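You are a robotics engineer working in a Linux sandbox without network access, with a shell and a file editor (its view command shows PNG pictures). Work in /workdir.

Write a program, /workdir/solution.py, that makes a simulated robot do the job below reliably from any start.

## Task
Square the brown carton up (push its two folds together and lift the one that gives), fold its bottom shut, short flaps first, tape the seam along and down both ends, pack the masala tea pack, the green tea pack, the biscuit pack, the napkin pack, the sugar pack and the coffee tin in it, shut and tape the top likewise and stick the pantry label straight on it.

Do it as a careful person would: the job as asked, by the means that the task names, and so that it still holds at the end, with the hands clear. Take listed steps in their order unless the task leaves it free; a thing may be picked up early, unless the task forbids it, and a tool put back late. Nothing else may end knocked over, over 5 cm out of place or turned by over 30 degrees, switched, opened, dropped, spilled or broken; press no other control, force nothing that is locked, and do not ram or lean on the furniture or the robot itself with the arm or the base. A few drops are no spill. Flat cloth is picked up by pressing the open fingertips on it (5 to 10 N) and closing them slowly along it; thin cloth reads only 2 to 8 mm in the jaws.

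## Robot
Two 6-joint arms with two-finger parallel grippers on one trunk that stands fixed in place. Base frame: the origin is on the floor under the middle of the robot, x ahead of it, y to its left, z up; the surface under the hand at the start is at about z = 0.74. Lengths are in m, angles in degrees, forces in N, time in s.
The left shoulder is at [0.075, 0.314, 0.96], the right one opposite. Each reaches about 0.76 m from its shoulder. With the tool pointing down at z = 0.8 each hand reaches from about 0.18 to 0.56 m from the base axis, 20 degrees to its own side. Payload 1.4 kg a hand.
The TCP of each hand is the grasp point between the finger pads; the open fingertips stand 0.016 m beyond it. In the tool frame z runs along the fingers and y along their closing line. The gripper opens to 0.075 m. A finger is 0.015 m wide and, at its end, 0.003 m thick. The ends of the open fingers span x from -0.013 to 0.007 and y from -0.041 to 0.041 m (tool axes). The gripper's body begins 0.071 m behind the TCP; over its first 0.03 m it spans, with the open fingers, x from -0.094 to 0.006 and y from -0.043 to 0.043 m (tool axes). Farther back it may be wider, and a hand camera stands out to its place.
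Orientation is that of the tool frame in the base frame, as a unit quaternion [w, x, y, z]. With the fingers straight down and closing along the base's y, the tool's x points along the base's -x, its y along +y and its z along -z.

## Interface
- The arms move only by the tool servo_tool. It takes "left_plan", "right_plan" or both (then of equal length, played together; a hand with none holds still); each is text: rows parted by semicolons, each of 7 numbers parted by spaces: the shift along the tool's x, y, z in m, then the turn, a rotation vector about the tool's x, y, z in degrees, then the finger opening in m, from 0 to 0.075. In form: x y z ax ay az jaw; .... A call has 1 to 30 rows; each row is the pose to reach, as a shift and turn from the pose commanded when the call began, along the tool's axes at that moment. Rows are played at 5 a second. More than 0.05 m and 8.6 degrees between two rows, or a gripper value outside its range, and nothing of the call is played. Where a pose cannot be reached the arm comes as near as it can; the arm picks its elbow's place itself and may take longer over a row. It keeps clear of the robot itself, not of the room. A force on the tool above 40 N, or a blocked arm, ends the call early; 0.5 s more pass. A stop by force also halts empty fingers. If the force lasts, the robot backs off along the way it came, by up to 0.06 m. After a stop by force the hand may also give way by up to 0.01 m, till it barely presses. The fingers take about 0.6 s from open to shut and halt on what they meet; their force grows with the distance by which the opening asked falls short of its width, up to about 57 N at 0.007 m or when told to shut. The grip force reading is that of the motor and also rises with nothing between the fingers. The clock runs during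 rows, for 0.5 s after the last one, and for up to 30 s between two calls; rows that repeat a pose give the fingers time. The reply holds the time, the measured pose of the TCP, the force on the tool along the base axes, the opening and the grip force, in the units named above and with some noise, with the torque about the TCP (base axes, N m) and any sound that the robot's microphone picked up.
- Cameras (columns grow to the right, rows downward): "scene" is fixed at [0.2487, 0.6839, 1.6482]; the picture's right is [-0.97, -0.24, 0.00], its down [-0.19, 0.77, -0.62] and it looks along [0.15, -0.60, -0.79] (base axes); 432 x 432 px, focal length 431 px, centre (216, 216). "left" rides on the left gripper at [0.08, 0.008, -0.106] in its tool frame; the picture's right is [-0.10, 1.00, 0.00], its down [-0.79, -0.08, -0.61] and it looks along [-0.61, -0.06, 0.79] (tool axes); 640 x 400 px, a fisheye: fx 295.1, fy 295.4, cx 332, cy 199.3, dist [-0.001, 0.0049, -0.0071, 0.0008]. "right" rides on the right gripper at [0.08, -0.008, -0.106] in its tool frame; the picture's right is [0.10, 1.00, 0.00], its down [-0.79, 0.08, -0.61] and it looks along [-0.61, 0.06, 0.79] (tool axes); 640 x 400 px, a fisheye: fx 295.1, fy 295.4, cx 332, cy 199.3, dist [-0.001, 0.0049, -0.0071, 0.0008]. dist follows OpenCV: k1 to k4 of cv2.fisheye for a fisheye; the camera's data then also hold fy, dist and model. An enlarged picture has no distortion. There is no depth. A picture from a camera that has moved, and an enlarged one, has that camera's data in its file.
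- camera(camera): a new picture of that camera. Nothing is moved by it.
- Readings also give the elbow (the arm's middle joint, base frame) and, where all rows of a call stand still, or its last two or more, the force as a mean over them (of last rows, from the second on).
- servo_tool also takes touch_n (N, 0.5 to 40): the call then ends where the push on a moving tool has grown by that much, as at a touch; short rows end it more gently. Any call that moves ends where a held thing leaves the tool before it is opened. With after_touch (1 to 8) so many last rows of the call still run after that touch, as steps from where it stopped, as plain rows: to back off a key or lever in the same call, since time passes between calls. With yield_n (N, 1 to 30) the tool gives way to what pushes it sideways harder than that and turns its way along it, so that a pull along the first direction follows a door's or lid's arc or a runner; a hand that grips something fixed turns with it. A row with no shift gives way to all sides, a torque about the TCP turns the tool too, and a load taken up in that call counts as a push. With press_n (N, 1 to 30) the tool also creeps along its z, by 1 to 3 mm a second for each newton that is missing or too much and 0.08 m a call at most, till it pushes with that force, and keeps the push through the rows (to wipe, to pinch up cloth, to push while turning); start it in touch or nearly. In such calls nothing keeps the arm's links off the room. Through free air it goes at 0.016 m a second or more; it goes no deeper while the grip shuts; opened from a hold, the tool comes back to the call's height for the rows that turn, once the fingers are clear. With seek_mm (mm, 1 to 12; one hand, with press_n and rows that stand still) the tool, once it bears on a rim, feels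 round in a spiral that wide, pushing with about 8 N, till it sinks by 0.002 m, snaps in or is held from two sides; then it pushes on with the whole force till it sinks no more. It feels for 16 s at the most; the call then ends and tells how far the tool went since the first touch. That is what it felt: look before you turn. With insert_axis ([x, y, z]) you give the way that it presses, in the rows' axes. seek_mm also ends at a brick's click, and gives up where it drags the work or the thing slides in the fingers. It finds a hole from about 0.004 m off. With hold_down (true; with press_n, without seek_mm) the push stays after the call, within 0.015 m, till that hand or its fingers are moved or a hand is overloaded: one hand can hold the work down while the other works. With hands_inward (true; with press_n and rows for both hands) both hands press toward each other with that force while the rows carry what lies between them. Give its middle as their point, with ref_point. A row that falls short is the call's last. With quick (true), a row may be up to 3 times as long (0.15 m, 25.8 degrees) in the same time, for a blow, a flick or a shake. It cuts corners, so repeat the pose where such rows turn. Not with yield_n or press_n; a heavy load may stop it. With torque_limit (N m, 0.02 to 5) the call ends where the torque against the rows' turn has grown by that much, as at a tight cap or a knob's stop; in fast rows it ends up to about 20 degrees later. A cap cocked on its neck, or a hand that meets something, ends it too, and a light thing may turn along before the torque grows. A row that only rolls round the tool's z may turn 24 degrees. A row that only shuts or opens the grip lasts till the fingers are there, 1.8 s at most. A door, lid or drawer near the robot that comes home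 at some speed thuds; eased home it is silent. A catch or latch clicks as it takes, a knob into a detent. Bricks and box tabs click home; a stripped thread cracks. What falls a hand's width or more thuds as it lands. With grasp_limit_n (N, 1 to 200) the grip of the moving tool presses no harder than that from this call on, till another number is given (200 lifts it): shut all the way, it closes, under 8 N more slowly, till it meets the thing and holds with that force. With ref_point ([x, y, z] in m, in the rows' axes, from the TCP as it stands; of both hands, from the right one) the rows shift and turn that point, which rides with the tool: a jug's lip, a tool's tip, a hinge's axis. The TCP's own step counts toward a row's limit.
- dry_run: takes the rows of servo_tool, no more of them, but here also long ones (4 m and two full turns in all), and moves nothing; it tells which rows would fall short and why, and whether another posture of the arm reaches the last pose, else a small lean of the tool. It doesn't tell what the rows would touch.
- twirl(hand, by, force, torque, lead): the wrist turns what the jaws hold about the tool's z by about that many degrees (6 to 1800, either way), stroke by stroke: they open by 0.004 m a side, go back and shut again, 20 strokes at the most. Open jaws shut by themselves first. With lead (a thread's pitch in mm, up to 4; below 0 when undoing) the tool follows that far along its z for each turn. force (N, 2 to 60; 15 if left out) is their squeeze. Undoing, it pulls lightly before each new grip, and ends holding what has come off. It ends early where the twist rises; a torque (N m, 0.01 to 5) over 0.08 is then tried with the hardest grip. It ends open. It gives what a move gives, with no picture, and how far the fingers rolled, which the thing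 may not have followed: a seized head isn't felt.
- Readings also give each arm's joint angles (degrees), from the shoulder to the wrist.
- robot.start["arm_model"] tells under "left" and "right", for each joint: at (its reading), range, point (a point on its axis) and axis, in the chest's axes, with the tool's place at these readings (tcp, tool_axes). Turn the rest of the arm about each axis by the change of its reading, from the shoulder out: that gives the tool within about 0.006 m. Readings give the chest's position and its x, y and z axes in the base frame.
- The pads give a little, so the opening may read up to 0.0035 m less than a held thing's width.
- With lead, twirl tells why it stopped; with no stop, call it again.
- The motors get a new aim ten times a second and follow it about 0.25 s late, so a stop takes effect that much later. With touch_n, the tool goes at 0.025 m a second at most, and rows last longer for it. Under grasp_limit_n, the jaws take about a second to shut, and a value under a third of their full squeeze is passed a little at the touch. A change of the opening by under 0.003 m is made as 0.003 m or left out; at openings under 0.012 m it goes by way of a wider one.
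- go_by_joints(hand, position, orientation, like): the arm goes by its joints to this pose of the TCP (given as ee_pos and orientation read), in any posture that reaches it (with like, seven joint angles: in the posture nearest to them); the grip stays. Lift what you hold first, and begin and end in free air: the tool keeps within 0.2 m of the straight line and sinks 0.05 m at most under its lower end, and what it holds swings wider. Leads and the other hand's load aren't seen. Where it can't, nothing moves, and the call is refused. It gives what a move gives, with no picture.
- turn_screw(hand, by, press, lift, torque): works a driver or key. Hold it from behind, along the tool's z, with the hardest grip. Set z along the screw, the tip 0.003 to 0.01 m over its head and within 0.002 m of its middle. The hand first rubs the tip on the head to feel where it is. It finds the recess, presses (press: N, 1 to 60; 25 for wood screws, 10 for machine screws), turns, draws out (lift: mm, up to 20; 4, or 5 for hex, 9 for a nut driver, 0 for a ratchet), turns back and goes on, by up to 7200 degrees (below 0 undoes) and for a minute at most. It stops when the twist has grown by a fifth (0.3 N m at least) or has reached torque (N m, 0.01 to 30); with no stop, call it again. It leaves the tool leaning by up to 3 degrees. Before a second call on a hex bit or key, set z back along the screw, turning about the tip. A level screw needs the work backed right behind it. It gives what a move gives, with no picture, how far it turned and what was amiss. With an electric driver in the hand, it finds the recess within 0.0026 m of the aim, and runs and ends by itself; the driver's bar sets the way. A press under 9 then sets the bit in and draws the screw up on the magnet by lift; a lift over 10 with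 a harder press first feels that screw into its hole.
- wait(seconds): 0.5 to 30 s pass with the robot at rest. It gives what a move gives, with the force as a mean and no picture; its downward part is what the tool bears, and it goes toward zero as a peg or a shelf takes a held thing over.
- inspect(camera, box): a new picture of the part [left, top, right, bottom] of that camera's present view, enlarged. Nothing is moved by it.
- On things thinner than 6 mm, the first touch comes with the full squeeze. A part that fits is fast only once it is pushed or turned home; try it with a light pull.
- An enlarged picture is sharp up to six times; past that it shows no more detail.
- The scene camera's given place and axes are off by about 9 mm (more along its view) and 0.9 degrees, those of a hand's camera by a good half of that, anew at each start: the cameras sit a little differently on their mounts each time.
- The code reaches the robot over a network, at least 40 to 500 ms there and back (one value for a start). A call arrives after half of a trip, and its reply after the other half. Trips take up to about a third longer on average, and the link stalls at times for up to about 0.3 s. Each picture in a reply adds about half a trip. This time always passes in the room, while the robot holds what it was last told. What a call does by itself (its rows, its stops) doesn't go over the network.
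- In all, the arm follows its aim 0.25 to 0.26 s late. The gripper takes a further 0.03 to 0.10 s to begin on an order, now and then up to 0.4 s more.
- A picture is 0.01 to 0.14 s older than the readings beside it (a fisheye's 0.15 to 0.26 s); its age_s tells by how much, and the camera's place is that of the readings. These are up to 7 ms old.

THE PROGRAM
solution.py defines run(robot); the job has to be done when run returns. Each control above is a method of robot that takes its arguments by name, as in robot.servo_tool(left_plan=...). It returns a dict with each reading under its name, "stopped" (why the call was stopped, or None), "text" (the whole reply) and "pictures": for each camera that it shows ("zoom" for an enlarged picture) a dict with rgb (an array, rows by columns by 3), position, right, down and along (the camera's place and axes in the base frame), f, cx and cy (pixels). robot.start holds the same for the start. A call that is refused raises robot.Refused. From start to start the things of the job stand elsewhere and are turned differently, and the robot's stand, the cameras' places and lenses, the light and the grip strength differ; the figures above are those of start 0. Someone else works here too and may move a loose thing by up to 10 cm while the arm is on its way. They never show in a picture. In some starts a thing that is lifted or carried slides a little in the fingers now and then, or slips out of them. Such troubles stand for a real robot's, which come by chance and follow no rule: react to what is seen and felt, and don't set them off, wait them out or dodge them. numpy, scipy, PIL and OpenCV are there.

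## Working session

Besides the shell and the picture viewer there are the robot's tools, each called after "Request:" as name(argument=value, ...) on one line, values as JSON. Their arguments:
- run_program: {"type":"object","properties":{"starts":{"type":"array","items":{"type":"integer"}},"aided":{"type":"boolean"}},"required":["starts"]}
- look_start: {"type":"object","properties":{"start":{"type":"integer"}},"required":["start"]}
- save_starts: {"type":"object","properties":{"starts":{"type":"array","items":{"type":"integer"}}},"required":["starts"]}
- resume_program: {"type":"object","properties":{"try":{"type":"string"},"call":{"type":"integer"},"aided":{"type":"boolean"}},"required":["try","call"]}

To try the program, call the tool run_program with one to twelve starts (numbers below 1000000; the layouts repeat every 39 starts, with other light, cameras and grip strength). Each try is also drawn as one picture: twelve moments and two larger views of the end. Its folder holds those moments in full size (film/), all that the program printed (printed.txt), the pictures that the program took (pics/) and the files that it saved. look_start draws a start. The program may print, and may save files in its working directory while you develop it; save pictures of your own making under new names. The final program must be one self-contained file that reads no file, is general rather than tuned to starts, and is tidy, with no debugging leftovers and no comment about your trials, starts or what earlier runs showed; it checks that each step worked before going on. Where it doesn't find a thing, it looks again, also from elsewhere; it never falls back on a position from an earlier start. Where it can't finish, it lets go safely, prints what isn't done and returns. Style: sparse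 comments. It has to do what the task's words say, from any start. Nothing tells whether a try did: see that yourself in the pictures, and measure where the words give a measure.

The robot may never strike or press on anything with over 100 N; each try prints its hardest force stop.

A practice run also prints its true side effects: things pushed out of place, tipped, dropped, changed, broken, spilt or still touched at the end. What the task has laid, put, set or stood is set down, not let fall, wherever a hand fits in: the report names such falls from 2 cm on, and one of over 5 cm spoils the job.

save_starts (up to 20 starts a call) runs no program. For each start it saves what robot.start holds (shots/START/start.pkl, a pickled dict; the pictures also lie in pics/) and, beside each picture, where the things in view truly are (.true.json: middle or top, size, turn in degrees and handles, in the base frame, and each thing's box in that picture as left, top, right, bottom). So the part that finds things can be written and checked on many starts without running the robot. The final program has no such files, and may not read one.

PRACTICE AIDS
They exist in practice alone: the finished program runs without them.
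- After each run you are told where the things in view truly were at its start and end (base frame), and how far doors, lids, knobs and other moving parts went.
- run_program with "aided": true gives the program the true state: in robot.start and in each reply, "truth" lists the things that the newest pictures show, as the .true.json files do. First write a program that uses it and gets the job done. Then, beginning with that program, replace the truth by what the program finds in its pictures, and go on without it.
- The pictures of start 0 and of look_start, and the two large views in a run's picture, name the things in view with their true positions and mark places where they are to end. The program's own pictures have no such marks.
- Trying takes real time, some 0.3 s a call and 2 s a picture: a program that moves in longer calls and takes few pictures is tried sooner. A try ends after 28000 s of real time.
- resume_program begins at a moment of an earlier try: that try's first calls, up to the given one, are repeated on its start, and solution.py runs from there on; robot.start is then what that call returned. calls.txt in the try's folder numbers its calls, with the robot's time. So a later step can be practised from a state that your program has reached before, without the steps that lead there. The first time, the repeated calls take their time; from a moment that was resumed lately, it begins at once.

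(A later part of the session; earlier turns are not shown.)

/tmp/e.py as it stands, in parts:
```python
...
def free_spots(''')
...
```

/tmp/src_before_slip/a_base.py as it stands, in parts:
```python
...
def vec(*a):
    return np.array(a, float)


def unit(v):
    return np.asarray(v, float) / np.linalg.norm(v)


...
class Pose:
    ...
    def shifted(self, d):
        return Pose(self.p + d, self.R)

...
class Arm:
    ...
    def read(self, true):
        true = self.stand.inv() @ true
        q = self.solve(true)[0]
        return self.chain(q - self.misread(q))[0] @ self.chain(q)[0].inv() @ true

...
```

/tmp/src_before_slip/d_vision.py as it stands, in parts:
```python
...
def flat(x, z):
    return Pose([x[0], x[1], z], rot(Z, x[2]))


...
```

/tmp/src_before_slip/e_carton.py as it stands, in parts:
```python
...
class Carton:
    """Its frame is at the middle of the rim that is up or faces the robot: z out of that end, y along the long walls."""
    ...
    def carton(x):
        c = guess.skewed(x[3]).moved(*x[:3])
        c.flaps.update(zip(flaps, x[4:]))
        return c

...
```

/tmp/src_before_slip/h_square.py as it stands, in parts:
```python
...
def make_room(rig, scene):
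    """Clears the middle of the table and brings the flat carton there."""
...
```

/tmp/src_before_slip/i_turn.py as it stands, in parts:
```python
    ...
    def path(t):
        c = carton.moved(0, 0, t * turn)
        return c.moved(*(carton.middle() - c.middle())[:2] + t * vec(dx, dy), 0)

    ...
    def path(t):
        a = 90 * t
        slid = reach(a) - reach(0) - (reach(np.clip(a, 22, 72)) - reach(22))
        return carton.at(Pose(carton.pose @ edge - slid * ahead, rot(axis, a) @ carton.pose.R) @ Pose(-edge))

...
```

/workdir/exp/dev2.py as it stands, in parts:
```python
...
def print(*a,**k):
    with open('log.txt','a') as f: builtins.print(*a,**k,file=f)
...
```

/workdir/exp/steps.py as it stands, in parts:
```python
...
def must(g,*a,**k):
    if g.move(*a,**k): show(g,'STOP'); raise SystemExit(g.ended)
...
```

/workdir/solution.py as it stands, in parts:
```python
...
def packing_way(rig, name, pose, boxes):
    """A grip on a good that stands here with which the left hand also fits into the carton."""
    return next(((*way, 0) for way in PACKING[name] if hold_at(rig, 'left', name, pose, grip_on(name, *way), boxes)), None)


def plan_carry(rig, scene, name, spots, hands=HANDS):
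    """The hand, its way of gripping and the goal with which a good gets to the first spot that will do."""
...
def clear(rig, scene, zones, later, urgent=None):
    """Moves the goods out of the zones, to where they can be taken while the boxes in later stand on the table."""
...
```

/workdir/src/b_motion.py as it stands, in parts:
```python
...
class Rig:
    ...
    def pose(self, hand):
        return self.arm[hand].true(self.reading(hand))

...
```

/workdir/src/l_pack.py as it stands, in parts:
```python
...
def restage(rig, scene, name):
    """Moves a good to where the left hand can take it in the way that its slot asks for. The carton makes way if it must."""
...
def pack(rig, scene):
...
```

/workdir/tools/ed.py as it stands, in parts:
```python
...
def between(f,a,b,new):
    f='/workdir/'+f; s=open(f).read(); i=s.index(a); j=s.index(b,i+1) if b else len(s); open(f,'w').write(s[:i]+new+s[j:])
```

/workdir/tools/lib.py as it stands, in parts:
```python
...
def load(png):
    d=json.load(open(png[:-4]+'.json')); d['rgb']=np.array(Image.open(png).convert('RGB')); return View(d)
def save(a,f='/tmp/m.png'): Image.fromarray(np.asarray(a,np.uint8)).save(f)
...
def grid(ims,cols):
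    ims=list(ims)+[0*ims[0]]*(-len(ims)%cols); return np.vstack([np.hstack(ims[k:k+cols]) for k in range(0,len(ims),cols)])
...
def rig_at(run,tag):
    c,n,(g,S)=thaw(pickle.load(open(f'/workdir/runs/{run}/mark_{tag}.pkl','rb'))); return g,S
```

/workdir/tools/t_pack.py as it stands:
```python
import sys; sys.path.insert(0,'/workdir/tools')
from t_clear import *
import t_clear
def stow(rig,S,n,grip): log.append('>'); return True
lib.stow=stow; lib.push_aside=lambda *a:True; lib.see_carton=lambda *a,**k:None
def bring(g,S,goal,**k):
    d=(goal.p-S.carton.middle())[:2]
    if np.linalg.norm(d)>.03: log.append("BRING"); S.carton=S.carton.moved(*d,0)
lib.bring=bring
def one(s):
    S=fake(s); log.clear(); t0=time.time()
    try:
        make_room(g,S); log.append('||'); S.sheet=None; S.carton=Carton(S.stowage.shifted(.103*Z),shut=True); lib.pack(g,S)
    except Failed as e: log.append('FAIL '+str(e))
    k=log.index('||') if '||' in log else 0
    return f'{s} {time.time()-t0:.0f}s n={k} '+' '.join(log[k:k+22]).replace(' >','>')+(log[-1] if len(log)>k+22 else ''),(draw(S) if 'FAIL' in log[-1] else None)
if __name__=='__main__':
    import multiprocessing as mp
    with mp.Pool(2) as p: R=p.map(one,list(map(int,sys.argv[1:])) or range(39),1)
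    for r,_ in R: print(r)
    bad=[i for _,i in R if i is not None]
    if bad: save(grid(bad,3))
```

```bash
cd /workdir && grep BRING /tmp/t_real.txt | cut -c1-420; cat > /tmp/t.py <<'EOF'
import sys; sys.path.insert(0,'/workdir/tools')
from t_rand import *
run=[f.split('/')[-2] for f in sorted(glob.glob('/workdir/runs/*/mark_stock.pkl')) if int(f.split('/')[-2].split('start')[1])%39==37][-1]
for dx,dy,yaw in ((0,0,-58),(-.01,-.01,-58),(0,0,-45),(0,0,-70),(-.02,0,-58),(0,-.03,-58)):
    G,S=rig_at(run,'stock'); S.found=None; log.clear()
    try:
        make_room(g,S); log.clear(); S.sheet=None; S.carton=Carton(S.stowage.shifted(.103*Z),shut=True)
        del S.goods['masala tea pack'],S.goods['green tea pack']
        S.goods['biscuit pack']=flat((0.49+dx,0.175+dy,yaw),0.755)
        lib.pack(g,S)
    except Failed as e: log.append('FAIL '+str(e))
    print(run,S.stowage.p,' '.join(log[:30]))
EOF
python3 /tmp/t.py
```

```text
106_start97 0 2s bis:l-10/0 [sheet [ 0.36 -0.06] 0] sug:l0/0 nap:l0/12 || mas:l30/0> BRING gre:DRAGl0.03 gre:l-30/-12 BRING gre:l26/0> bis:l0/0 bis:l30/0> nap:l0/0 nap:l-1/0> sug:l-1/0> cof:l-2/0>
106_start97 1 2s *sug[0.38, 0.12] bis:l-10/0 [sheet [ 0.36 -0.06] 0] sug:l0/0 nap:l30/0 || mas:l26/0> BRING gre:DRAGl0.03 gre:l-30/-12 BRING gre:l26/0> bis:l0/0 bis:l30/0> nap:l-1/0> sug:l0/-12 sug:l-1/0> cof:l-2/0>
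106_start115 [0.33 0.   0.74] bis:l30/0 > nap:l-1/0 > sug:l-1/0 > cof:l30/0 cof:l-2/0 >
106_start115 [0.33 0.   0.74] bis:l30/0 > nap:l-1/0 > sug:l-1/0 > cof:l30/0 cof:l-2/0 >
106_start115 [0.33 0.   0.74] bis:l30/0 > nap:l-1/0 > sug:l-1/0 > cof:l30/0 cof:l-2/0 >
106_start115 [0.33 0.   0.74] bis:l30/0 > nap:l-1/0 > sug:l-1/0 > cof:l30/0 cof:l-2/0 >
106_start115 [0.33 0.   0.74] bis:l30/0 > nap:l-1/0 > sug:l-1/0 > cof:l30/0 cof:l-2/0 >
106_start115 [0.33 0.   0.74] bis:l30/0 > nap:l-1/0 > sug:l-1/0 > cof:l30/0 cof:l-2/0 >
```

```bash
cd /workdir && python3 - <<'EOF'
exec(open('/workdir/tools/lib.py').read())
R='/workdir/runs/122_start427/'
C=[l.split() for l in open(R+'calls.txt')]
cams=[c for c in C if c[-1]=='camera']
P=sorted(glob.glob(R+'pics/*.png'),key=lambda f:int(os.path.basename(f).split('_')[0])); P=[p for p in P if not os.path.basename(p).startswith('000')]
print(len(cams),len(P))
o=[]
for c,p in zip(cams,P):
    if 1380<float(c[1])<1960:
        v=load(p); o.append(f"{c[0]}:{float(c[1]):.0f} {os.path.basename(p)[:-4]} {np.round(1000*v.pose.p).astype(int).tolist()}")
print(' | '.join(o))
EOF
```

```text
206 206
613:1392 671_left [241, 226, 953] | 639:1447 698_left [189, 176, 1115] | 640:1447 699_right [253, -102, 1118] | 643:1454 702_left [417, 180, 957] | 655:1476 715_left [432, 302, 900] | 663:1504 723_left [165, 181, 1082] | 664:1504 724_right [163, -231, 1127] | 672:1530 732_left [104, 260, 1080] | 673:1530 733_right [208, -143, 1074] | 681:1558 742_left [164, 181, 1080] | 682:1558 743_right [162, -232, 1125] | 690:1584 751_left [103, 259, 1080] | 691:1584 752_right [207, -143, 1073] | 699:1612 760_left [165, 181, 1081] | 700:1613 761_right [165, -230, 1124] | 708:1637 769_left [105, 262, 1080] | 709:1638 770_right [207, -144, 1074] | 717:1666 779_left [166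, 181, 1081] | 718:1666 780_right [163, -231, 1126] | 726:1691 788_left [104, 260, 1081] | 727:1691 789_right [208, -142, 1074] | 735:1719 797_left [165, 181, 1080] | 736:1719 798_right [162, -230, 1126] | 744:1743 807_left [103, 260, 1080] | 745:1744 808_right [206, -144, 1074] | 753:1772 816_left [166, 181, 1082] | 754:1772 817_right [162, -231, 1125] | 759:1788 822_left [159, 185, 1083] | 760:1788 823_right [112, -276, 1058] | 768:1814 831_left [101, 262, 1080] | 769:1814 832_right [207, -144, 1074] | 777:1842 841_left [162, 181, 1082] | 778:1842 842_right [163, -231, 1127] | 786:1868 850_left [101, 260, 1080] | 787:1868 851_right [206, -144, 1075] | 795:1897 859_left [162, 180, 1082] | 796:1898 860_right [162, -230, 1128] | 804:1923 869_left [99, 262, 1079] | 805:1923 870_right [205, -144, 1075] | 813:1951 878_left [162, 182, 1082] | 814:1952 879_right [162, -231, 1127]
```

```bash
cd /workdir && python3 - <<'EOF'
exec(open('/workdir/tools/lib.py').read())
R='/workdir/runs/122_start427/pics/'
save(grid([cv2.resize(load(R+n+'.png').rgb,(480,300)) for n in '698_left 702_left 715_left 723_left 724_right 732_left 733_right 742_left 751_left'.split()],3))
EOF
sed -n '1,/^def bring/p' src/i_turn.py
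```

```text
LEANS = np.array([rot(Z, az) @ rot(Y, -tilt) @ frame(-Z, x=-X) @ rot(Z, roll)
                  for az in range(-90, 91, 15) for tilt in range(10, 71, 10) for roll in range(-150, 151, 15)])


def ease(rig, hand, pose, boxes, others=(), shape=hand_shape(0.0)):
    """0 for a pose well within reach and clear of everything, less for a tight one."""
    q, reach = rig.arm[hand].solve(pose)
    if reach < 4:
        return -99
    balls = rig.arm[hand].balls(q, shape)
    room = min([gap(balls[18:], boxes + FRAME)] + [gap_between(balls, b) for b in others])
    return min(reach - 15, 0) + 1000 * min(room - 0.018, 0)


def plan_tips(rig, hand, side, path, spot, axis, swings):
    """The hand's pose along a path of the carton, with its shut fingertips on a spot of a wall.
    They grip only with their outer edge, so the closing line lies in the plane of the tool's tilt."""
    def at(R, swing, t, away=0.0):
        c = path(t)
        middle, out, _ = c.hinge(side)
        point = middle + c.pose.R @ spot + (CARD / 2 + away) * out
        return against(point, out, rot(axis, np.interp(t, (0, 0.5, 1), swing)) @ R), point, out

    out = path(0.5).hinge(side)[1]
    boxes = {t: path(t).boxes() for t in (0, 0.5, 1)}
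    best = (-25, None, None)
    for (k, swing), off, phase, s in itertools.product(enumerate(swings), (50, 57, 44), range(-100, 101, 10), (1, -1)):
        R = frame(-cosd(off) * out - sind(off) * rot(out, phase) @ Z, y=s * out)
        score = -abs(off - 50) / 3 - 4 * k - abs(phase) / 100
        for t in boxes:
            if score > best[0]:
                score += ease(rig, hand, at(R, swing, t)[0], boxes[t]) + min(rig.arm[hand].margin(at(R, swing, t, 0.03)[0]) - 3, 0)
        best = max(best, (score, R, swing), key=lambda b: b[0])
    if best[1] is None:
        raise Failed('the carton is out of reach')
    if best[0]<-3: print('tips',hand,round(best[0]),best[2],Pose(0*Z,best[1]))
    return functools.partial(at, *best[1:])


def squeeze_along(rig, scene, path, spot, axis, swings, force):
    """Both hands squeeze the carton between their fingertips and take it along a path.
    They turn about the axis by the first of the swings (angles at start, middle and end) that they can."""
    sides = sorted(SIDES, key=lambda side: -path(0.5).hinge(side)[1][1])[::3]
    tips = {hand: plan_tips(rig, hand, side, path, spot, axis, swings) for hand, side in zip(HANDS, sides)}

    def at(hand, t, away=0.0, push=0.0):
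        pose, point, out = tips[hand](t, away)
        return rig.arm[hand].braced(pose, [(point, push * out)])

    meet(rig, scene, {h: at(h, 0, 0.025) for h in HANDS})
    rig.move(**{h: [at(h, 0), at(h, 0, 0, force)] for h in HANDS}, speed=0.05)
    steps = np.linspace(0, 1, 3 + round(angle(path(0).pose.R, path(1).pose.R) / 10))[1:]
    rig.move(**{h: [at(h, t, 0, force) for t in steps] for h in HANDS}, speed=0.06, spin=25)
    rig.move(**{h: [at(h, 1), at(h, 1, 0.03)] for h in HANDS}, speed=0.06)
    scene.carton = path(1)


def shove(rig, scene, dx, dy, turn):
    carton = scene.carton

    def path(t):
        c = carton.moved(0, 0, t * turn)
        return c.moved(*(carton.middle() - c.middle())[:2] + t * vec(dx, dy), 0)

    squeeze_along(rig, scene, path, -HIGH / 2 * Z, Z, [vec(-turn, 0, turn) * share for share in (0.5, 0.4, 0.3)], 4)


def tip_over(rig, scene):
    """Rolls the carton over its far edge, with the fingertips on its end walls as an axle."""
    carton, spot = scene.carton, vec(-0.035, 0, -0.044)
    ahead, axis, _ = carton.pose.R.T
    edge = vec(WIDE / 2, 0, -carton.depth)

    def reach(a):
        return (rot(Y, a) @ (spot - edge))[0]

    def path(t):
        a = 90 * t
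        slid = reach(a) - reach(0) - (reach(np.clip(a, 22, 72)) - reach(22))
        return carton.at(Pose(carton.pose @ edge - slid * ahead, rot(axis, a) @ carton.pose.R) @ Pose(-edge))

    squeeze_along(rig, scene, path, spot, axis, [(-lead, 0, 0) for lead in (48, 40, 30)], 7)
    scene.carton = Carton(Pose(scene.carton.pose @ (-HIGH * Z), rot(Z, carton.yaw()) @ LYING), shut=True)


def bring(rig, scene, goal, near=0.015, askew=5, **free):
```

View /tmp/m.png

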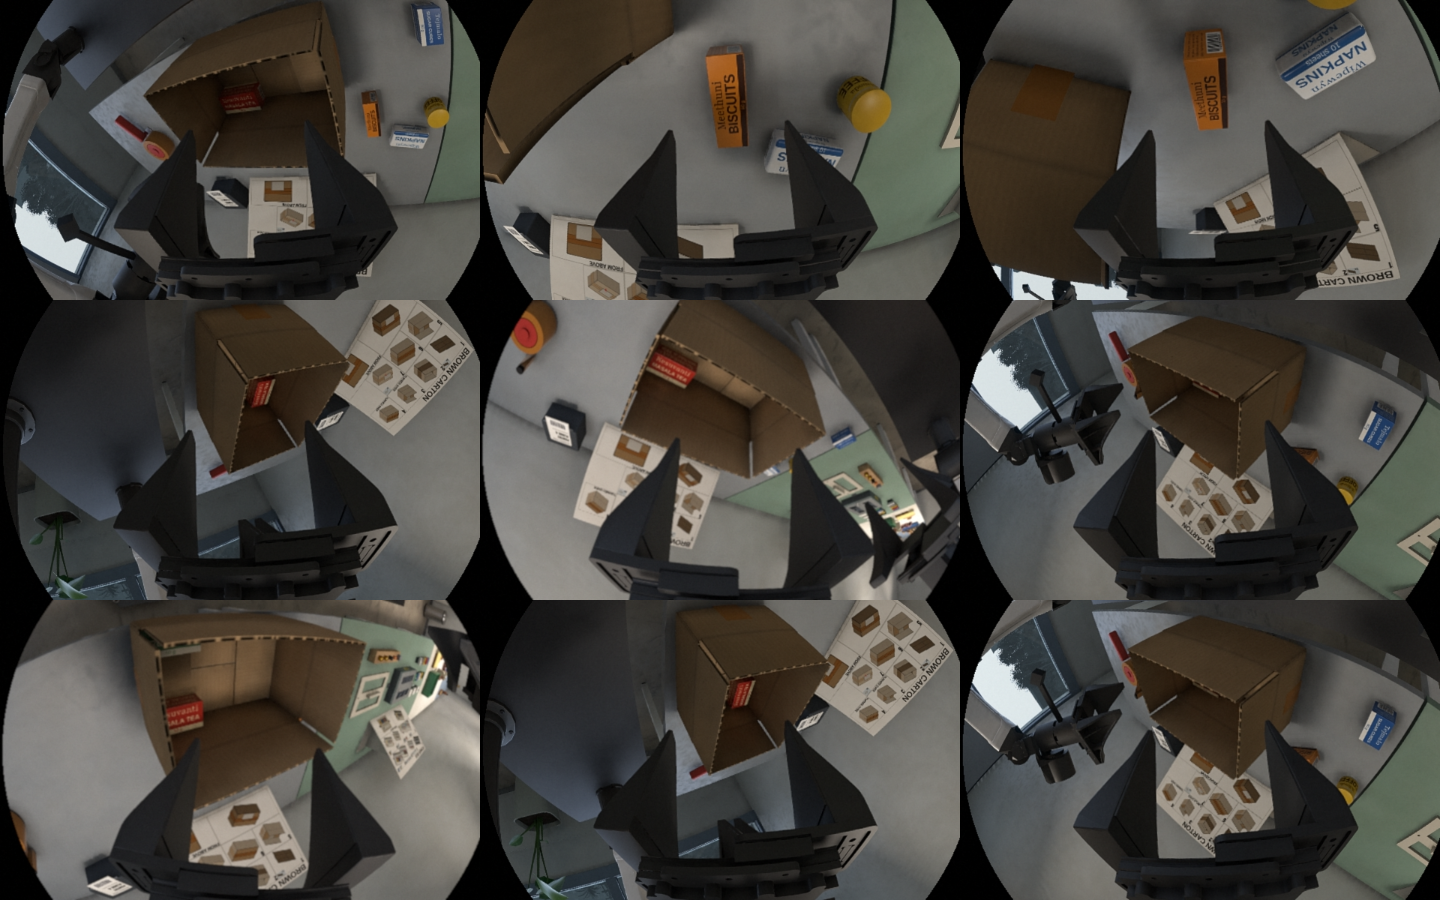

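```bash
cd /workdir && python3 - <<'EOF'
exec(open('/workdir/tools/ed.py').read())
f='src/l_pack.py'
between(f,"def restage(","        if plan := plan_carry(rig, scene, name, spots",'''def restage(rig, scene, name):
    """Moves a good to where the left hand can take it in the way that its slot asks for. The carton makes way if it must."""
    def suits(spot, spare=0.0):
        boxes = scene.boxes(name, 'carton') + [(pose, half + spare / 2) for pose, half in walls]
        return packing_way(rig, name, spot, boxes) and packing_way(rig, name, spot.shifted(spare * unit((spot.p - rig.arm['left'].base) * (1, 1, 0))), [])

    zones, walls, aside = [(scene.carton.pose, vec(0.11, 0.15, 0))], scene.carton.boxes(), False
    for tries in range(8):
        if suits(scene.goods[name]):
            return
        spots = (s for spare, spacing in ((0.025, 0.03), (0.025, 0.016), (0, 0.016)) for s in free_spots(scene, name, zones, spacing) if suits(s, spare))
''')
EOF
sed -n '/^def restage/,/^def pack_good/p' src/l_pack.py; timeout 500 python3 tools/t_real.py 0,2 > /tmp/t_real.txt 2>&1;  grep -c . /tmp/t_real.txt; grep "FAIL\|Error\|unreadable" /tmp/t_real.txt | cut -c1-300; grep -c BRING /tmp/t_real.txt; ./mk.sh exp/full.py
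```

```text
def restage(rig, scene, name):
    """Moves a good to where the left hand can take it in the way that its slot asks for. The carton makes way if it must."""
    def suits(spot, spare=0.0):
        boxes = scene.boxes(name, 'carton') + [(pose, half + spare / 2) for pose, half in walls]
        return packing_way(rig, name, spot, boxes) and packing_way(rig, name, spot.shifted(spare * unit((spot.p - rig.arm['left'].base) * (1, 1, 0))), [])

    zones, walls, aside = [(scene.carton.pose, vec(0.11, 0.15, 0))], scene.carton.boxes(), False
    for tries in range(8):
        if suits(scene.goods[name]):
            return
        spots = (s for spare, spacing in ((0.025, 0.03), (0.025, 0.016), (0, 0.016)) for s in free_spots(scene, name, zones, spacing) if suits(s, spare))
        if plan := plan_carry(rig, scene, name, spots, ['left']):
            carry(rig, scene, name, *plan)
        elif tries % 2 and (move := plan_unblocking(rig, scene, name, zones)):
            carry(rig, scene, *move)
        elif plan := plan_drag(rig, scene, name):
            drag(rig, scene, name, *plan)
        elif not aside:
            bring(rig, scene, scene.stowage @ flat((0.02, -0.11, 0), 0), near=0.03, askew=8)
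            aside = True
    raise Failed(f'the {name} is out of reach')


def pack_good(rig, scene, name):
78
1
```

Request:
run_program(starts=[405,427,429,430,431,432,433,434], aided=true)

```text
start 405: the program ran to its end; ended at 2276 s after 1011 calls; force stops 0; side effects: none; picture: runs/123_start405/film.png
truly, at the start (base frame, m): brown carton middle [0.36, 0.033, 0.742], turned -81.0 degrees; masala tea pack middle [0.467, 0.22, 0.76], turned 15.0 degrees; brown carton inside top [0.316, 0.026, 0.828], turned -81.0 degrees; green tea pack middle [0.282, 0.297, 0.76], turned -121.0 degrees; biscuit pack middle [0.562, 0.074, 0.755], turned -89.0 degrees; napkin pack middle [0.374, 0.374, 0.753], turned -96.0 degrees; sugar pack middle [0.589, 0.287, 0.757], turned 135.0 degrees; coffee tin middle [0.477, 0.315, 0.76], turned -147.0 degrees; pantry label middle [0.633, -0.195, 0.815], turned -90.0 degrees; brown carton front bottom flap middle [0.268, 0.018, 0.742], turned to 0.0 degrees (shut 90.0, open 0.0); brown carton back bottom flap middle [0.294, -0.15, 0.752], turned to 0.0 degrees (shut 90.0, open 0.0); brown carton left bottom flap middle [0.265, 0.058, 0.749], turned to 0.0 degrees (shut 90.0, open 0.0); brown carton back wall middle [0.387, -0.135, 0.752], turned to 178.0 degrees (shut 90.0, open 0.0); brown carton right bottom flap middle [0.305, -0.189, 0.745], turned to -0.0 degrees (shut 90.0, open 0.0); brown carton left wall middle [0.354, 0.072, 0.749], turned to 2.0 degrees (shut 90.0, open 0.0); brown carton front top flap middle [0.453, 0.047, 0.742], turned to 0.0 degrees (shut 90.0, open 0.0)
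truly, at the end (base frame, m): brown carton middle [0.446, -0.03, 0.792], turned -87.0 degrees; pantry label middle [0.401, -0.037, 0.845], turned 4.0 degrees; red tape gun middle [0.402, -0.394, 0.769], turned 11.0 degrees; brown carton right wall middle [0.366, -0.161, 0.792], turned to 89.5 degrees (shut 90.0, open 0.0); brown carton right top flap middle [0.364, -0.118, 0.839], turned to 89.9 degrees (shut 90.0, open 0.0); brown carton left wall middle [0.353, 0.092, 0.792], turned to 89.5 degrees (shut 90.0, open 0.0); brown carton left top flap middle [0.356, 0.049, 0.839], turned to 89.9 degrees (shut 90.0, open 0.0)
truly, parts that move: brown carton front bottom flap turns from 90 (shut) to 0 (open) degrees: 0 at the start, -2.8 to 90.3 on the way, 90 at the end; brown carton back bottom flap turns from 90 (shut) to 0 (open) degrees: 0 at the start, -14 to 90.3 on the way, 90 at the end; brown carton left bottom flap turns from 90 (shut) to 0 (open) degrees: 0 at the start, 0 to 147.9 on the way, 89.7 at the end; brown carton back wall turns from 90 (shut) to 0 (open) degrees: 178 at the start, 45 to 178 on the way, 90.5 at the end; brown carton right bottom flap turns from 90 (shut) to 0 (open) degrees: -0 at the start, -0 to 147.5 on the way, 89.7 at the end; brown carton left wall turns from 90 (shut) to 0 (open) degrees: 2 at the start, 2 to 135 on the way, 89.5 at the end; brown carton front top flap turns from 90 (shut) to 0 (open) degrees: 0 at the start, -0.4 to 90.3 on the way, 90.2 at the end; brown carton left top flap turns from 90 (shut) to 0 (open) degrees: 0 at the start, -1.5 to 124.3 on the way, 89.9 at the end
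ok end

start 427: the program ran to its end; ended at 2500 s after 1071 calls; force stops 0; side effects: none; picture: runs/123_start427/film.png
truly, at the start (base frame, m): brown carton middle [0.341, -0.042, 0.742], turned -77.0 degrees; masala tea pack middle [0.426, 0.248, 0.76], turned 149.0 degrees; brown carton inside top [0.297, -0.052, 0.828], turned -77.0 degrees; green tea pack middle [0.309, 0.199, 0.76], turned 138.0 degrees; biscuit pack middle [0.611, -0.076, 0.755], turned -81.0 degrees; napkin pack middle [0.572, 0.251, 0.753], turned -104.0 degrees; sugar pack middle [0.617, -0.283, 0.757], turned 69.0 degrees; coffee tin middle [0.619, 0.073, 0.76], turned -146.0 degrees; pantry label middle [0.76, -0.376, 0.815], turned -80.0 degrees; brown carton front bottom flap middle [0.249, -0.064, 0.742], turned to 0.0 degrees (shut 90.0, open 0.0); brown carton left bottom flap middle [0.244, -0.024, 0.749], turned to 0.0 degrees (shut 90.0, open 0.0); brown carton left wall middle [0.331, -0.003, 0.749], turned to 2.0 degrees (shut 90.0, open 0.0); brown carton back bottom flap middle [0.289, -0.229, 0.752], turned to 0.0 degrees (shut 90.0, open 0.0); brown carton back wall middle [0.38, -0.207, 0.752], turned to 178.0 degrees (shut 90.0, open 0.0); brown carton left top flap middle [0.419, 0.018, 0.749], turned to 0.0 degrees (shut 90.0, open 0.0); brown carton front top flap middle [0.432, -0.02, 0.742], turned to 0.0 degrees (shut 90.0, open 0.0)
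truly, at the end (base frame, m): brown carton middle [0.446, -0.016, 0.792], turned -85.0 degrees; pantry label middle [0.399, -0.025, 0.845], turned 6.0 degrees; red tape gun middle [0.451, -0.519, 0.769], turned 20.0 degrees; brown carton right wall middle [0.371, -0.15, 0.792], turned to 89.6 degrees (shut 90.0, open 0.0); brown carton right top flap middle [0.367, -0.107, 0.839], turned to 90.0 degrees (shut 90.0, open 0.0); brown carton left wall middle [0.347, 0.102, 0.792], turned to 89.6 degrees (shut 90.0, open 0.0); brown carton right bottom flap middle [0.367, -0.107, 0.745], turned to 89.7 degrees (shut 90.0, open 0.0); brown carton left top flap middle [0.352, 0.059, 0.839], turned to 90.0 degrees (shut 90.0, open 0.0)
truly, parts that move: brown carton front bottom flap turns from 90 (shut) to 0 (open) degrees: 0 at the start, -0.1 to 90.3 on the way, 90 at the end; brown carton left bottom flap turns from 90 (shut) to 0 (open) degrees: 0 at the start, 0 to 150.6 on the way, 89.7 at the end; brown carton left wall turns from 90 (shut) to 0 (open) degrees: 2 at the start, 2 to 135 on the way, 89.6 at the end; brown carton back bottom flap turns from 90 (shut) to 0 (open) degrees: 0 at the start, -11.9 to 90.3 on the way, 90 at the end; brown carton back wall turns from 90 (shut) to 0 (open) degrees: 178 at the start, 45 to 178 on the way, 90.4 at the end; brown carton left top flap turns from 90 (shut) to 0 (open) degrees: 0 at the start, 0 to 121.4 on the way, 90 at the end; brown carton front top flap turns from 90 (shut) to 0 (open) degrees: 0 at the start, -0.5 to 90.3 on the way, 90.2 at the end; brown carton back top flap turns from 90 (shut) to 0 (open) degrees: 0 at the start, -10.9 to 90.3 on the way, 89.9 at the end
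ok end

start 429: the program ran to its end; ended at 2339 s after 1117 calls; force stops 0; side effects: none; picture: runs/123_start429/film.png
truly, at the start (base frame, m): brown carton middle [0.363, -0.033, 0.742], turned -75.0 degrees; masala tea pack middle [0.302, 0.194, 0.76], turned -112.0 degrees; brown carton inside top [0.32, -0.045, 0.828], turned -75.0 degrees; green tea pack middle [0.532, 0.358, 0.76], turned -1.0 degrees; biscuit pack middle [0.609, 0.273, 0.755], turned -144.0 degrees; napkin pack middle [0.407, 0.367, 0.753], turned 167.0 degrees; sugar pack middle [0.639, 0.045, 0.757], turned -67.0 degrees; coffee tin middle [0.478, 0.175, 0.76], turned 41.0 degrees; pantry label middle [0.68, -0.28, 0.815], turned -96.0 degrees; brown carton left bottom flap middle [0.266, -0.018, 0.749], turned to 0.0 degrees (shut 90.0, open 0.0); brown carton front bottom flap middle [0.272, -0.058, 0.742], turned to 0.0 degrees (shut 90.0, open 0.0); brown carton left wall middle [0.353, 0.005, 0.749], turned to 2.0 degrees (shut 90.0, open 0.0); brown carton left top flap middle [0.439, 0.029, 0.749], turned to 0.0 degrees (shut 90.0, open 0.0); brown carton back bottom flap middle [0.316, -0.222, 0.752], turned to 0.0 degrees (shut 90.0, open 0.0); brown carton front top flap middle [0.454, -0.009, 0.742], turned to 0.0 degrees (shut 90.0, open 0.0); brown carton back wall middle [0.407, -0.198, 0.752], turned to 178.0 degrees (shut 90.0, open 0.0)
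truly, at the end (base frame, m): brown carton middle [0.441, -0.031, 0.792], turned -89.0 degrees; pantry label middle [0.395, -0.038, 0.845], turned 4.0 degrees; red tape gun middle [0.429, -0.424, 0.769], turned 26.0 degrees; brown carton right wall middle [0.358, -0.161, 0.792], turned to 89.5 degrees (shut 90.0, open 0.0); brown carton right top flap middle [0.357, -0.118, 0.839], turned to 89.9 degrees (shut 90.0, open 0.0); fuse carrier middle [0.343, 0.8, 0.765], turned 180.0 degrees; brown carton left wall middle [0.351, 0.093, 0.792], turned to 89.5 degrees (shut 90.0, open 0.0); parts board middle [0.343, 0.8, 0.757], turned -90.0 degrees; brown carton right bottom flap middle [0.357, -0.118, 0.745], turned to 89.7 degrees (shut 90.0, open 0.0); brown carton left top flap middle [0.353, 0.05, 0.839], turned to 89.9 degrees (shut 90.0, open 0.0)
truly, parts that move: brown carton left bottom flap turns from 90 (shut) to 0 (open) degrees: 0 at the start, 0 to 149 on the way, 89.7 at the end; brown carton front bottom flap turns from 90 (shut) to 0 (open) degrees: 0 at the start, 0 to 90.3 on the way, 90 at the end; brown carton left wall turns from 90 (shut) to 0 (open) degrees: 2 at the start, 2 to 135 on the way, 89.5 at the end; brown carton left top flap turns from 90 (shut) to 0 (open) degrees: 0 at the start, 0 to 118.9 on the way, 89.9 at the end; brown carton back bottom flap turns from 90 (shut) to 0 (open) degrees: 0 at the start, -12.2 to 90.3 on the way, 90 at the end; brown carton front top flap turns from 90 (shut) to 0 (open) degrees: 0 at the start, 0 to 90.3 on the way, 90.2 at the end; brown carton back wall turns from 90 (shut) to 0 (open) degrees: 178 at the start, 45 to 178 on the way, 90.5 at the end; brown carton right wall turns from 90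 (shut) to 0 (open) degrees: 2 at the start, 2 to 135 on the way, 89.5 at the end
ok end

start 430: the program ran to its end; ended at 2436 s after 1116 calls; force stops 0; side effects: none; picture: runs/123_start430/film.png
truly, at the start (base frame, m): brown carton middle [0.472, -0.022, 0.742], turned -91.0 degrees; masala tea pack middle [0.377, 0.191, 0.76], turned 21.0 degrees; brown carton inside top [0.428, -0.021, 0.828], turned -91.0 degrees; green tea pack middle [0.52, 0.388, 0.76], turned 103.0 degrees; biscuit pack middle [0.589, 0.2, 0.755], turned -115.0 degrees; napkin pack middle [0.385, 0.294, 0.753], turned -133.0 degrees; sugar pack middle [0.664, -0.095, 0.757], turned 129.0 degrees; coffee tin middle [0.691, 0.03, 0.76], turned 93.0 degrees; pantry label middle [0.819, -0.235, 0.815], turned -96.0 degrees; brown carton front bottom flap middle [0.378, -0.02, 0.742], turned to 0.0 degrees (shut 90.0, open 0.0); brown carton back bottom flap middle [0.375, -0.19, 0.752], turned to 0.0 degrees (shut 90.0, open 0.0); brown carton left bottom flap middle [0.383, 0.02, 0.749], turned to 0.0 degrees (shut 90.0, open 0.0); brown carton back wall middle [0.469, -0.192, 0.752], turned to 178.0 degrees (shut 90.0, open 0.0); brown carton left wall middle [0.473, 0.018, 0.749], turned to 2.0 degrees (shut 90.0, open 0.0); brown carton front top flap middle [0.566, -0.024, 0.742], turned to 0.0 degrees (shut 90.0, open 0.0); brown carton back top flap middle [0.563, -0.193, 0.752], turned to 0.0 degrees (shut 90.0, open 0.0)
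truly, at the end (base frame, m): brown carton middle [0.518, -0.021, 0.792], turned -85.0 degrees; pantry label middle [0.477, -0.033, 0.845], turned 6.0 degrees; red tape gun middle [0.488, -0.422, 0.769], turned 4.0 degrees; brown carton right wall middle [0.443, -0.156, 0.792], turned to 89.4 degrees (shut 90.0, open 0.0); brown carton right top flap middle [0.439, -0.113, 0.839], turned to 89.9 degrees (shut 90.0, open 0.0); brown carton left wall middle [0.421, 0.097, 0.792], turned to 89.4 degrees (shut 90.0, open 0.0)
truly, parts that move: brown carton front bottom flap turns from 90 (shut) to 0 (open) degrees: 0 at the start, -3 to 90.3 on the way, 90 at the end; brown carton back bottom flap turns from 90 (shut) to 0 (open) degrees: 0 at the start, -11.3 to 90.3 on the way, 90 at the end; brown carton left bottom flap turns from 90 (shut) to 0 (open) degrees: 0 at the start, 0 to 145 on the way, 89.7 at the end; brown carton back wall turns from 90 (shut) to 0 (open) degrees: 178 at the start, 45 to 178 on the way, 90.6 at the end; brown carton left wall turns from 90 (shut) to 0 (open) degrees: 2 at the start, 2 to 135 on the way, 89.4 at the end; brown carton front top flap turns from 90 (shut) to 0 (open) degrees: 0 at the start, -0.6 to 90.3 on the way, 90.2 at the end; brown carton back top flap turns from 90 (shut) to 0 (open) degrees: 0 at the start, -9.2 to 90.3 on the way, 89.8 at the end; brown carton left top flap turns from 90 (shut) to 0 (open) degrees: 0 at the start, 0 to 125.9 on the way, 89.9 at the end
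ok end

start 431: the program ran to its end; ended at 2374 s after 1078 calls; force stops 0; side effects: none; picture: runs/123_start431/film.png
truly, at the start (base frame, m): brown carton middle [0.333, -0.12, 0.742], turned -90.0 degrees; masala tea pack middle [0.4, 0.268, 0.76], turned 179.0 degrees; brown carton inside top [0.288, -0.12, 0.828], turned -90.0 degrees; green tea pack middle [0.278, 0.098, 0.76], turned -132.0 degrees; biscuit pack middle [0.559, -0.114, 0.755], turned -177.0 degrees; napkin pack middle [0.523, -0.012, 0.753], turned -11.0 degrees; sugar pack middle [0.257, 0.245, 0.757], turned 11.0 degrees; coffee tin middle [0.545, 0.195, 0.76], turned 119.0 degrees; pantry label middle [0.583, -0.345, 0.815], turned -90.0 degrees; brown carton left wall middle [0.333, -0.08, 0.749], turned to 2.0 degrees (shut 90.0, open 0.0); brown carton front bottom flap middle [0.239, -0.12, 0.742], turned to 0.0 degrees (shut 90.0, open 0.0); brown carton left bottom flap middle [0.243, -0.08, 0.749], turned to 0.0 degrees (shut 90.0, open 0.0); brown carton back wall middle [0.333, -0.29, 0.752], turned to 178.0 degrees (shut 90.0, open 0.0); brown carton left top flap middle [0.423, -0.08, 0.749], turned to 0.0 degrees (shut 90.0, open 0.0); brown carton front top flap middle [0.427, -0.12, 0.742], turned to 0.0 degrees (shut 90.0, open 0.0); brown carton back bottom flap middle [0.239, -0.29, 0.752], turned to 0.0 degrees (shut 90.0, open 0.0)
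truly, at the end (base frame, m): brown carton middle [0.447, -0.021, 0.792], turned -87.0 degrees; pantry label middle [0.405, -0.032, 0.845], turned 3.0 degrees; red tape gun middle [0.348, -0.539, 0.769], turned 10.0 degrees; brown carton right wall middle [0.368, -0.154, 0.792], turned to 89.0 degrees (shut 90.0, open 0.0); brown carton right top flap middle [0.365, -0.111, 0.839], turned to 90.0 degrees (shut 90.0, open 0.0); label feeder middle [0.609, -0.345, 0.777], turned -90.0 degrees; brown carton left wall middle [0.352, 0.099, 0.792], turned to 89.0 degrees (shut 90.0, open 0.0); brown carton right bottom flap middle [0.365, -0.111, 0.745], turned to 89.7 degrees (shut 90.0, open 0.0); brown carton left top flap middle [0.356, 0.056, 0.839], turned to 90.0 degrees (shut 90.0, open 0.0)
truly, parts that move: brown carton left wall turns from 90 (shut) to 0 (open) degrees: 2 at the start, 2 to 105.7 on the way, 89 at the end; brown carton front bottom flap turns from 90 (shut) to 0 (open) degrees: 0 at the start, 0 to 90.3 on the way, 90 at the end; brown carton left bottom flap turns from 90 (shut) to 0 (open) degrees: 0 at the start, 0 to 148.7 on the way, 89.7 at the end; brown carton back wall turns from 90 (shut) to 0 (open) degrees: 178 at the start, 45 to 178 on the way, 91 at the end; brown carton left top flap turns from 90 (shut) to 0 (open) degrees: 0 at the start, 0 to 123.6 on the way, 90 at the end; brown carton front top flap turns from 90 (shut) to 0 (open) degrees: 0 at the start, -0.6 to 90.3 on the way, 90.2 at the end; brown carton back bottom flap turns from 90 (shut) to 0 (open) degrees: 0 at the start, -14.4 to 90.3 on the way, 90 at the end; brown carton right wall turns from 90 (shut) to 0 (open) degrees: 2 at the start, 2 to 135 on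 the way, 89 at the end
ok end

start 432: the program ran to its end; ended at 2577 s after 1201 calls; force stops 0; side effects: none; picture: runs/123_start432/film.png
truly, at the start (base frame, m): brown carton middle [0.328, -0.017, 0.742], turned -93.0 degrees; masala tea pack middle [0.52, 0.28, 0.76], turned -1.0 degrees; brown carton inside top [0.284, -0.015, 0.828], turned -93.0 degrees; green tea pack middle [0.282, 0.382, 0.76], turned -158.0 degrees; biscuit pack middle [0.581, -0.032, 0.755], turned -87.0 degrees; napkin pack middle [0.407, 0.249, 0.753], turned 154.0 degrees; sugar pack middle [0.286, 0.231, 0.757], turned 143.0 degrees; coffee tin middle [0.544, 0.103, 0.76], turned 125.0 degrees; pantry label middle [0.687, -0.228, 0.815], turned -55.0 degrees; brown carton front bottom flap middle [0.235, -0.013, 0.742], turned to 0.0 degrees (shut 90.0, open 0.0); brown carton left bottom flap middle [0.24, 0.027, 0.749], turned to 0.0 degrees (shut 90.0, open 0.0); brown carton left wall middle [0.33, 0.023, 0.749], turned to 2.0 degrees (shut 90.0, open 0.0); brown carton back bottom flap middle [0.227, -0.183, 0.752], turned to 0.0 degrees (shut 90.0, open 0.0); brown carton back wall middle [0.321, -0.187, 0.752], turned to 178.0 degrees (shut 90.0, open 0.0); brown carton front top flap middle [0.422, -0.021, 0.742], turned to 0.0 degrees (shut 90.0, open 0.0); brown carton left top flap middle [0.42, 0.019, 0.749], turned to 0.0 degrees (shut 90.0, open 0.0)
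truly, at the end (base frame, m): brown carton middle [0.446, -0.028, 0.792], turned -87.0 degrees; pantry label middle [0.398, -0.042, 0.845], turned 3.0 degrees; red tape gun middle [0.45, -0.39, 0.769], turned 14.0 degrees; brown carton right wall middle [0.366, -0.16, 0.792], turned to 89.6 degrees (shut 90.0, open 0.0); brown carton right top flap middle [0.363, -0.117, 0.839], turned to 89.9 degrees (shut 90.0, open 0.0); parts board middle [0.293, 0.8, 0.757], turned -90.0 degrees; brown carton left wall middle [0.353, 0.094, 0.792], turned to 89.6 degrees (shut 90.0, open 0.0); brown carton right bottom flap middle [0.363, -0.117, 0.745], turned to 89.7 degrees (shut 90.0, open 0.0); brown carton left top flap middle [0.355, 0.05, 0.839], turned to 89.9 degrees (shut 90.0, open 0.0); cover plate middle [0.453, 0.795, 0.753], turned -90.0 degrees
truly, parts that move: brown carton front bottom flap turns from 90 (shut) to 0 (open) degrees: 0 at the start, -3 to 90.3 on the way, 90 at the end; brown carton left bottom flap turns from 90 (shut) to 0 (open) degrees: 0 at the start, 0 to 148.8 on the way, 89.7 at the end; brown carton left wall turns from 90 (shut) to 0 (open) degrees: 2 at the start, 2 to 104.4 on the way, 89.6 at the end; brown carton back bottom flap turns from 90 (shut) to 0 (open) degrees: 0 at the start, -13.5 to 90.3 on the way, 90 at the end; brown carton back wall turns from 90 (shut) to 0 (open) degrees: 178 at the start, 45 to 178 on the way, 90.4 at the end; brown carton front top flap turns from 90 (shut) to 0 (open) degrees: 0 at the start, -0.4 to 90.3 on the way, 90.2 at the end; brown carton left top flap turns from 90 (shut) to 0 (open) degrees: 0 at the start, 0 to 122.6 on the way, 89.9 at the end; brown carton right wall turns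 from 90 (shut) to 0 (open) degrees: 2 at the start, 2 to 135 on the way, 89.6 at the end
ok end

start 433: the program ran to its end; ended at 2495 s after 1145 calls; force stops 0; side effects: none; picture: runs/123_start433/film.png
truly, at the start (base frame, m): brown carton middle [0.42, -0.099, 0.742], turned -70.0 degrees; masala tea pack middle [0.657, -0.043, 0.76], turned -82.0 degrees; brown carton inside top [0.378, -0.114, 0.828], turned -70.0 degrees; green tea pack middle [0.527, 0.278, 0.76], turned -101.0 degrees; biscuit pack middle [0.684, 0.202, 0.755], turned -77.0 degrees; napkin pack middle [0.399, 0.156, 0.753], turned 115.0 degrees; sugar pack middle [0.583, 0.088, 0.757], turned -120.0 degrees; coffee tin middle [0.419, 0.261, 0.76], turned 1.0 degrees; pantry label middle [0.799, -0.334, 0.815], turned -98.0 degrees; brown carton left bottom flap middle [0.321, -0.092, 0.749], turned to 0.0 degrees (shut 90.0, open 0.0); brown carton front bottom flap middle [0.332, -0.131, 0.742], turned to 0.0 degrees (shut 90.0, open 0.0); brown carton left wall middle [0.406, -0.061, 0.749], turned to 2.0 degrees (shut 90.0, open 0.0); brown carton back bottom flap middle [0.39, -0.291, 0.752], turned to 0.0 degrees (shut 90.0, open 0.0); brown carton left top flap middle [0.49, -0.03, 0.749], turned to 0.0 degrees (shut 90.0, open 0.0); brown carton front top flap middle [0.508, -0.066, 0.742], turned to 0.0 degrees (shut 90.0, open 0.0); brown carton back wall middle [0.479, -0.258, 0.752], turned to 178.0 degrees (shut 90.0, open 0.0)
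truly, at the end (base frame, m): brown carton middle [0.492, -0.025, 0.792], turned -86.0 degrees; pantry label middle [0.454, -0.041, 0.845], turned 2.0 degrees; red tape gun middle [0.536, -0.544, 0.769], turned 5.0 degrees; parts board middle [0.393, 0.7, 0.757], turned -90.0 degrees; brown carton right wall middle [0.414, -0.158, 0.792], turned to 89.7 degrees (shut 90.0, open 0.0); brown carton right top flap middle [0.411, -0.115, 0.839], turned to 89.9 degrees (shut 90.0, open 0.0); cover plate middle [0.553, 0.695, 0.753], turned -90.0 degrees; brown carton left wall middle [0.396, 0.095, 0.792], turned to 89.7 degrees (shut 90.0, open 0.0)
truly, parts that move: brown carton left bottom flap turns from 90 (shut) to 0 (open) degrees: 0 at the start, 0 to 150 on the way, 89.7 at the end; brown carton front bottom flap turns from 90 (shut) to 0 (open) degrees: 0 at the start, 0 to 90.3 on the way, 90 at the end; brown carton left wall turns from 90 (shut) to 0 (open) degrees: 2 at the start, 2 to 135 on the way, 89.7 at the end; brown carton back bottom flap turns from 90 (shut) to 0 (open) degrees: 0 at the start, -14.6 to 90.3 on the way, 90 at the end; brown carton left top flap turns from 90 (shut) to 0 (open) degrees: 0 at the start, 0 to 122.7 on the way, 89.9 at the end; brown carton front top flap turns from 90 (shut) to 0 (open) degrees: 0 at the start, -0.7 to 90.3 on the way, 90.2 at the end; brown carton back wall turns from 90 (shut) to 0 (open) degrees: 178 at the start, 45 to 178 on the way, 90.3 at the end; brown carton back top flap turns from 90 (shut) to 0 (open) degrees: 0 at the start, -8.3 to 90.3 on the way, 89.8 at the end
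solution.py:2898: RuntimeWarning: Mean of empty slice.
  A,B=np.array(A),np.array(B); R=Rotation.align_vectors(B-B.mean(0),A-A.mean(0))[0].as_matrix()
  ret = ret.dtype.type(ret / rcount)
ok end

start 434: the program ran to its end; ended at 2497 s after 1024 calls; force stops 0; side effects: none; picture: runs/123_start434/film.png
truly, at the start (base frame, m): brown carton middle [0.374, -0.044, 0.742], turned -82.0 degrees; masala tea pack middle [0.344, 0.158, 0.76], turned -127.0 degrees; brown carton inside top [0.33, -0.05, 0.828], turned -82.0 degrees; green tea pack middle [0.254, 0.218, 0.76], turned -89.0 degrees; biscuit pack middle [0.611, 0.101, 0.755], turned 61.0 degrees; napkin pack middle [0.416, 0.394, 0.753], turned 134.0 degrees; sugar pack middle [0.592, 0.253, 0.757], turned -136.0 degrees; coffee tin middle [0.474, 0.216, 0.76], turned 15.0 degrees; pantry label middle [0.618, -0.247, 0.815], turned -64.0 degrees; brown carton front bottom flap middle [0.281, -0.057, 0.742], turned to 0.0 degrees (shut 90.0, open 0.0); brown carton left bottom flap middle [0.28, -0.016, 0.749], turned to 0.0 degrees (shut 90.0, open 0.0); brown carton left wall middle [0.369, -0.004, 0.749], turned to 2.0 degrees (shut 90.0, open 0.0); brown carton back bottom flap middle [0.305, -0.225, 0.752], turned to 0.0 degrees (shut 90.0, open 0.0); brown carton back wall middle [0.398, -0.212, 0.752], turned to 178.0 degrees (shut 90.0, open 0.0); brown carton front top flap middle [0.467, -0.031, 0.742], turned to 0.0 degrees (shut 90.0, open 0.0); brown carton left top flap middle [0.458, 0.008, 0.749], turned to 0.0 degrees (shut 90.0, open 0.0)
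truly, at the end (base frame, m): brown carton middle [0.448, -0.028, 0.792], turned -87.0 degrees; pantry label middle [0.404, -0.038, 0.845], turned 4.0 degrees; red tape gun middle [0.476, -0.481, 0.769], turned 11.0 degrees; brown carton right wall middle [0.368, -0.159, 0.792], turned to 89.7 degrees (shut 90.0, open 0.0); brown carton right top flap middle [0.366, -0.116, 0.839], turned to 89.9 degrees (shut 90.0, open 0.0); brown carton left wall middle [0.355, 0.094, 0.792], turned to 89.7 degrees (shut 90.0, open 0.0); brown carton right bottom flap middle [0.366, -0.116, 0.745], turned to 89.7 degrees (shut 90.0, open 0.0); brown carton left top flap middle [0.357, 0.051, 0.839], turned to 89.9 degrees (shut 90.0, open 0.0)
truly, parts that move: brown carton front bottom flap turns from 90 (shut) to 0 (open) degrees: 0 at the start, 0 to 90.3 on the way, 90 at the end; brown carton left bottom flap turns from 90 (shut) to 0 (open) degrees: 0 at the start, 0 to 150 on the way, 89.7 at the end; brown carton left wall turns from 90 (shut) to 0 (open) degrees: 2 at the start, 2 to 135 on the way, 89.7 at the end; brown carton back bottom flap turns from 90 (shut) to 0 (open) degrees: 0 at the start, -13.6 to 90.4 on the way, 90 at the end; brown carton back wall turns from 90 (shut) to 0 (open) degrees: 178 at the start, 45 to 178 on the way, 90.3 at the end; brown carton front top flap turns from 90 (shut) to 0 (open) degrees: 0 at the start, 0 to 90.3 on the way, 90.2 at the end; brown carton left top flap turns from 90 (shut) to 0 (open) degrees: 0 at the start, 0 to 121.3 on the way, 89.9 at the end; brown carton back top flap turns from 90 (shut) to 0 (open) degrees: 0 at the start, -10 to 90.3 on the way, 89.8 at the end
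ok end
```

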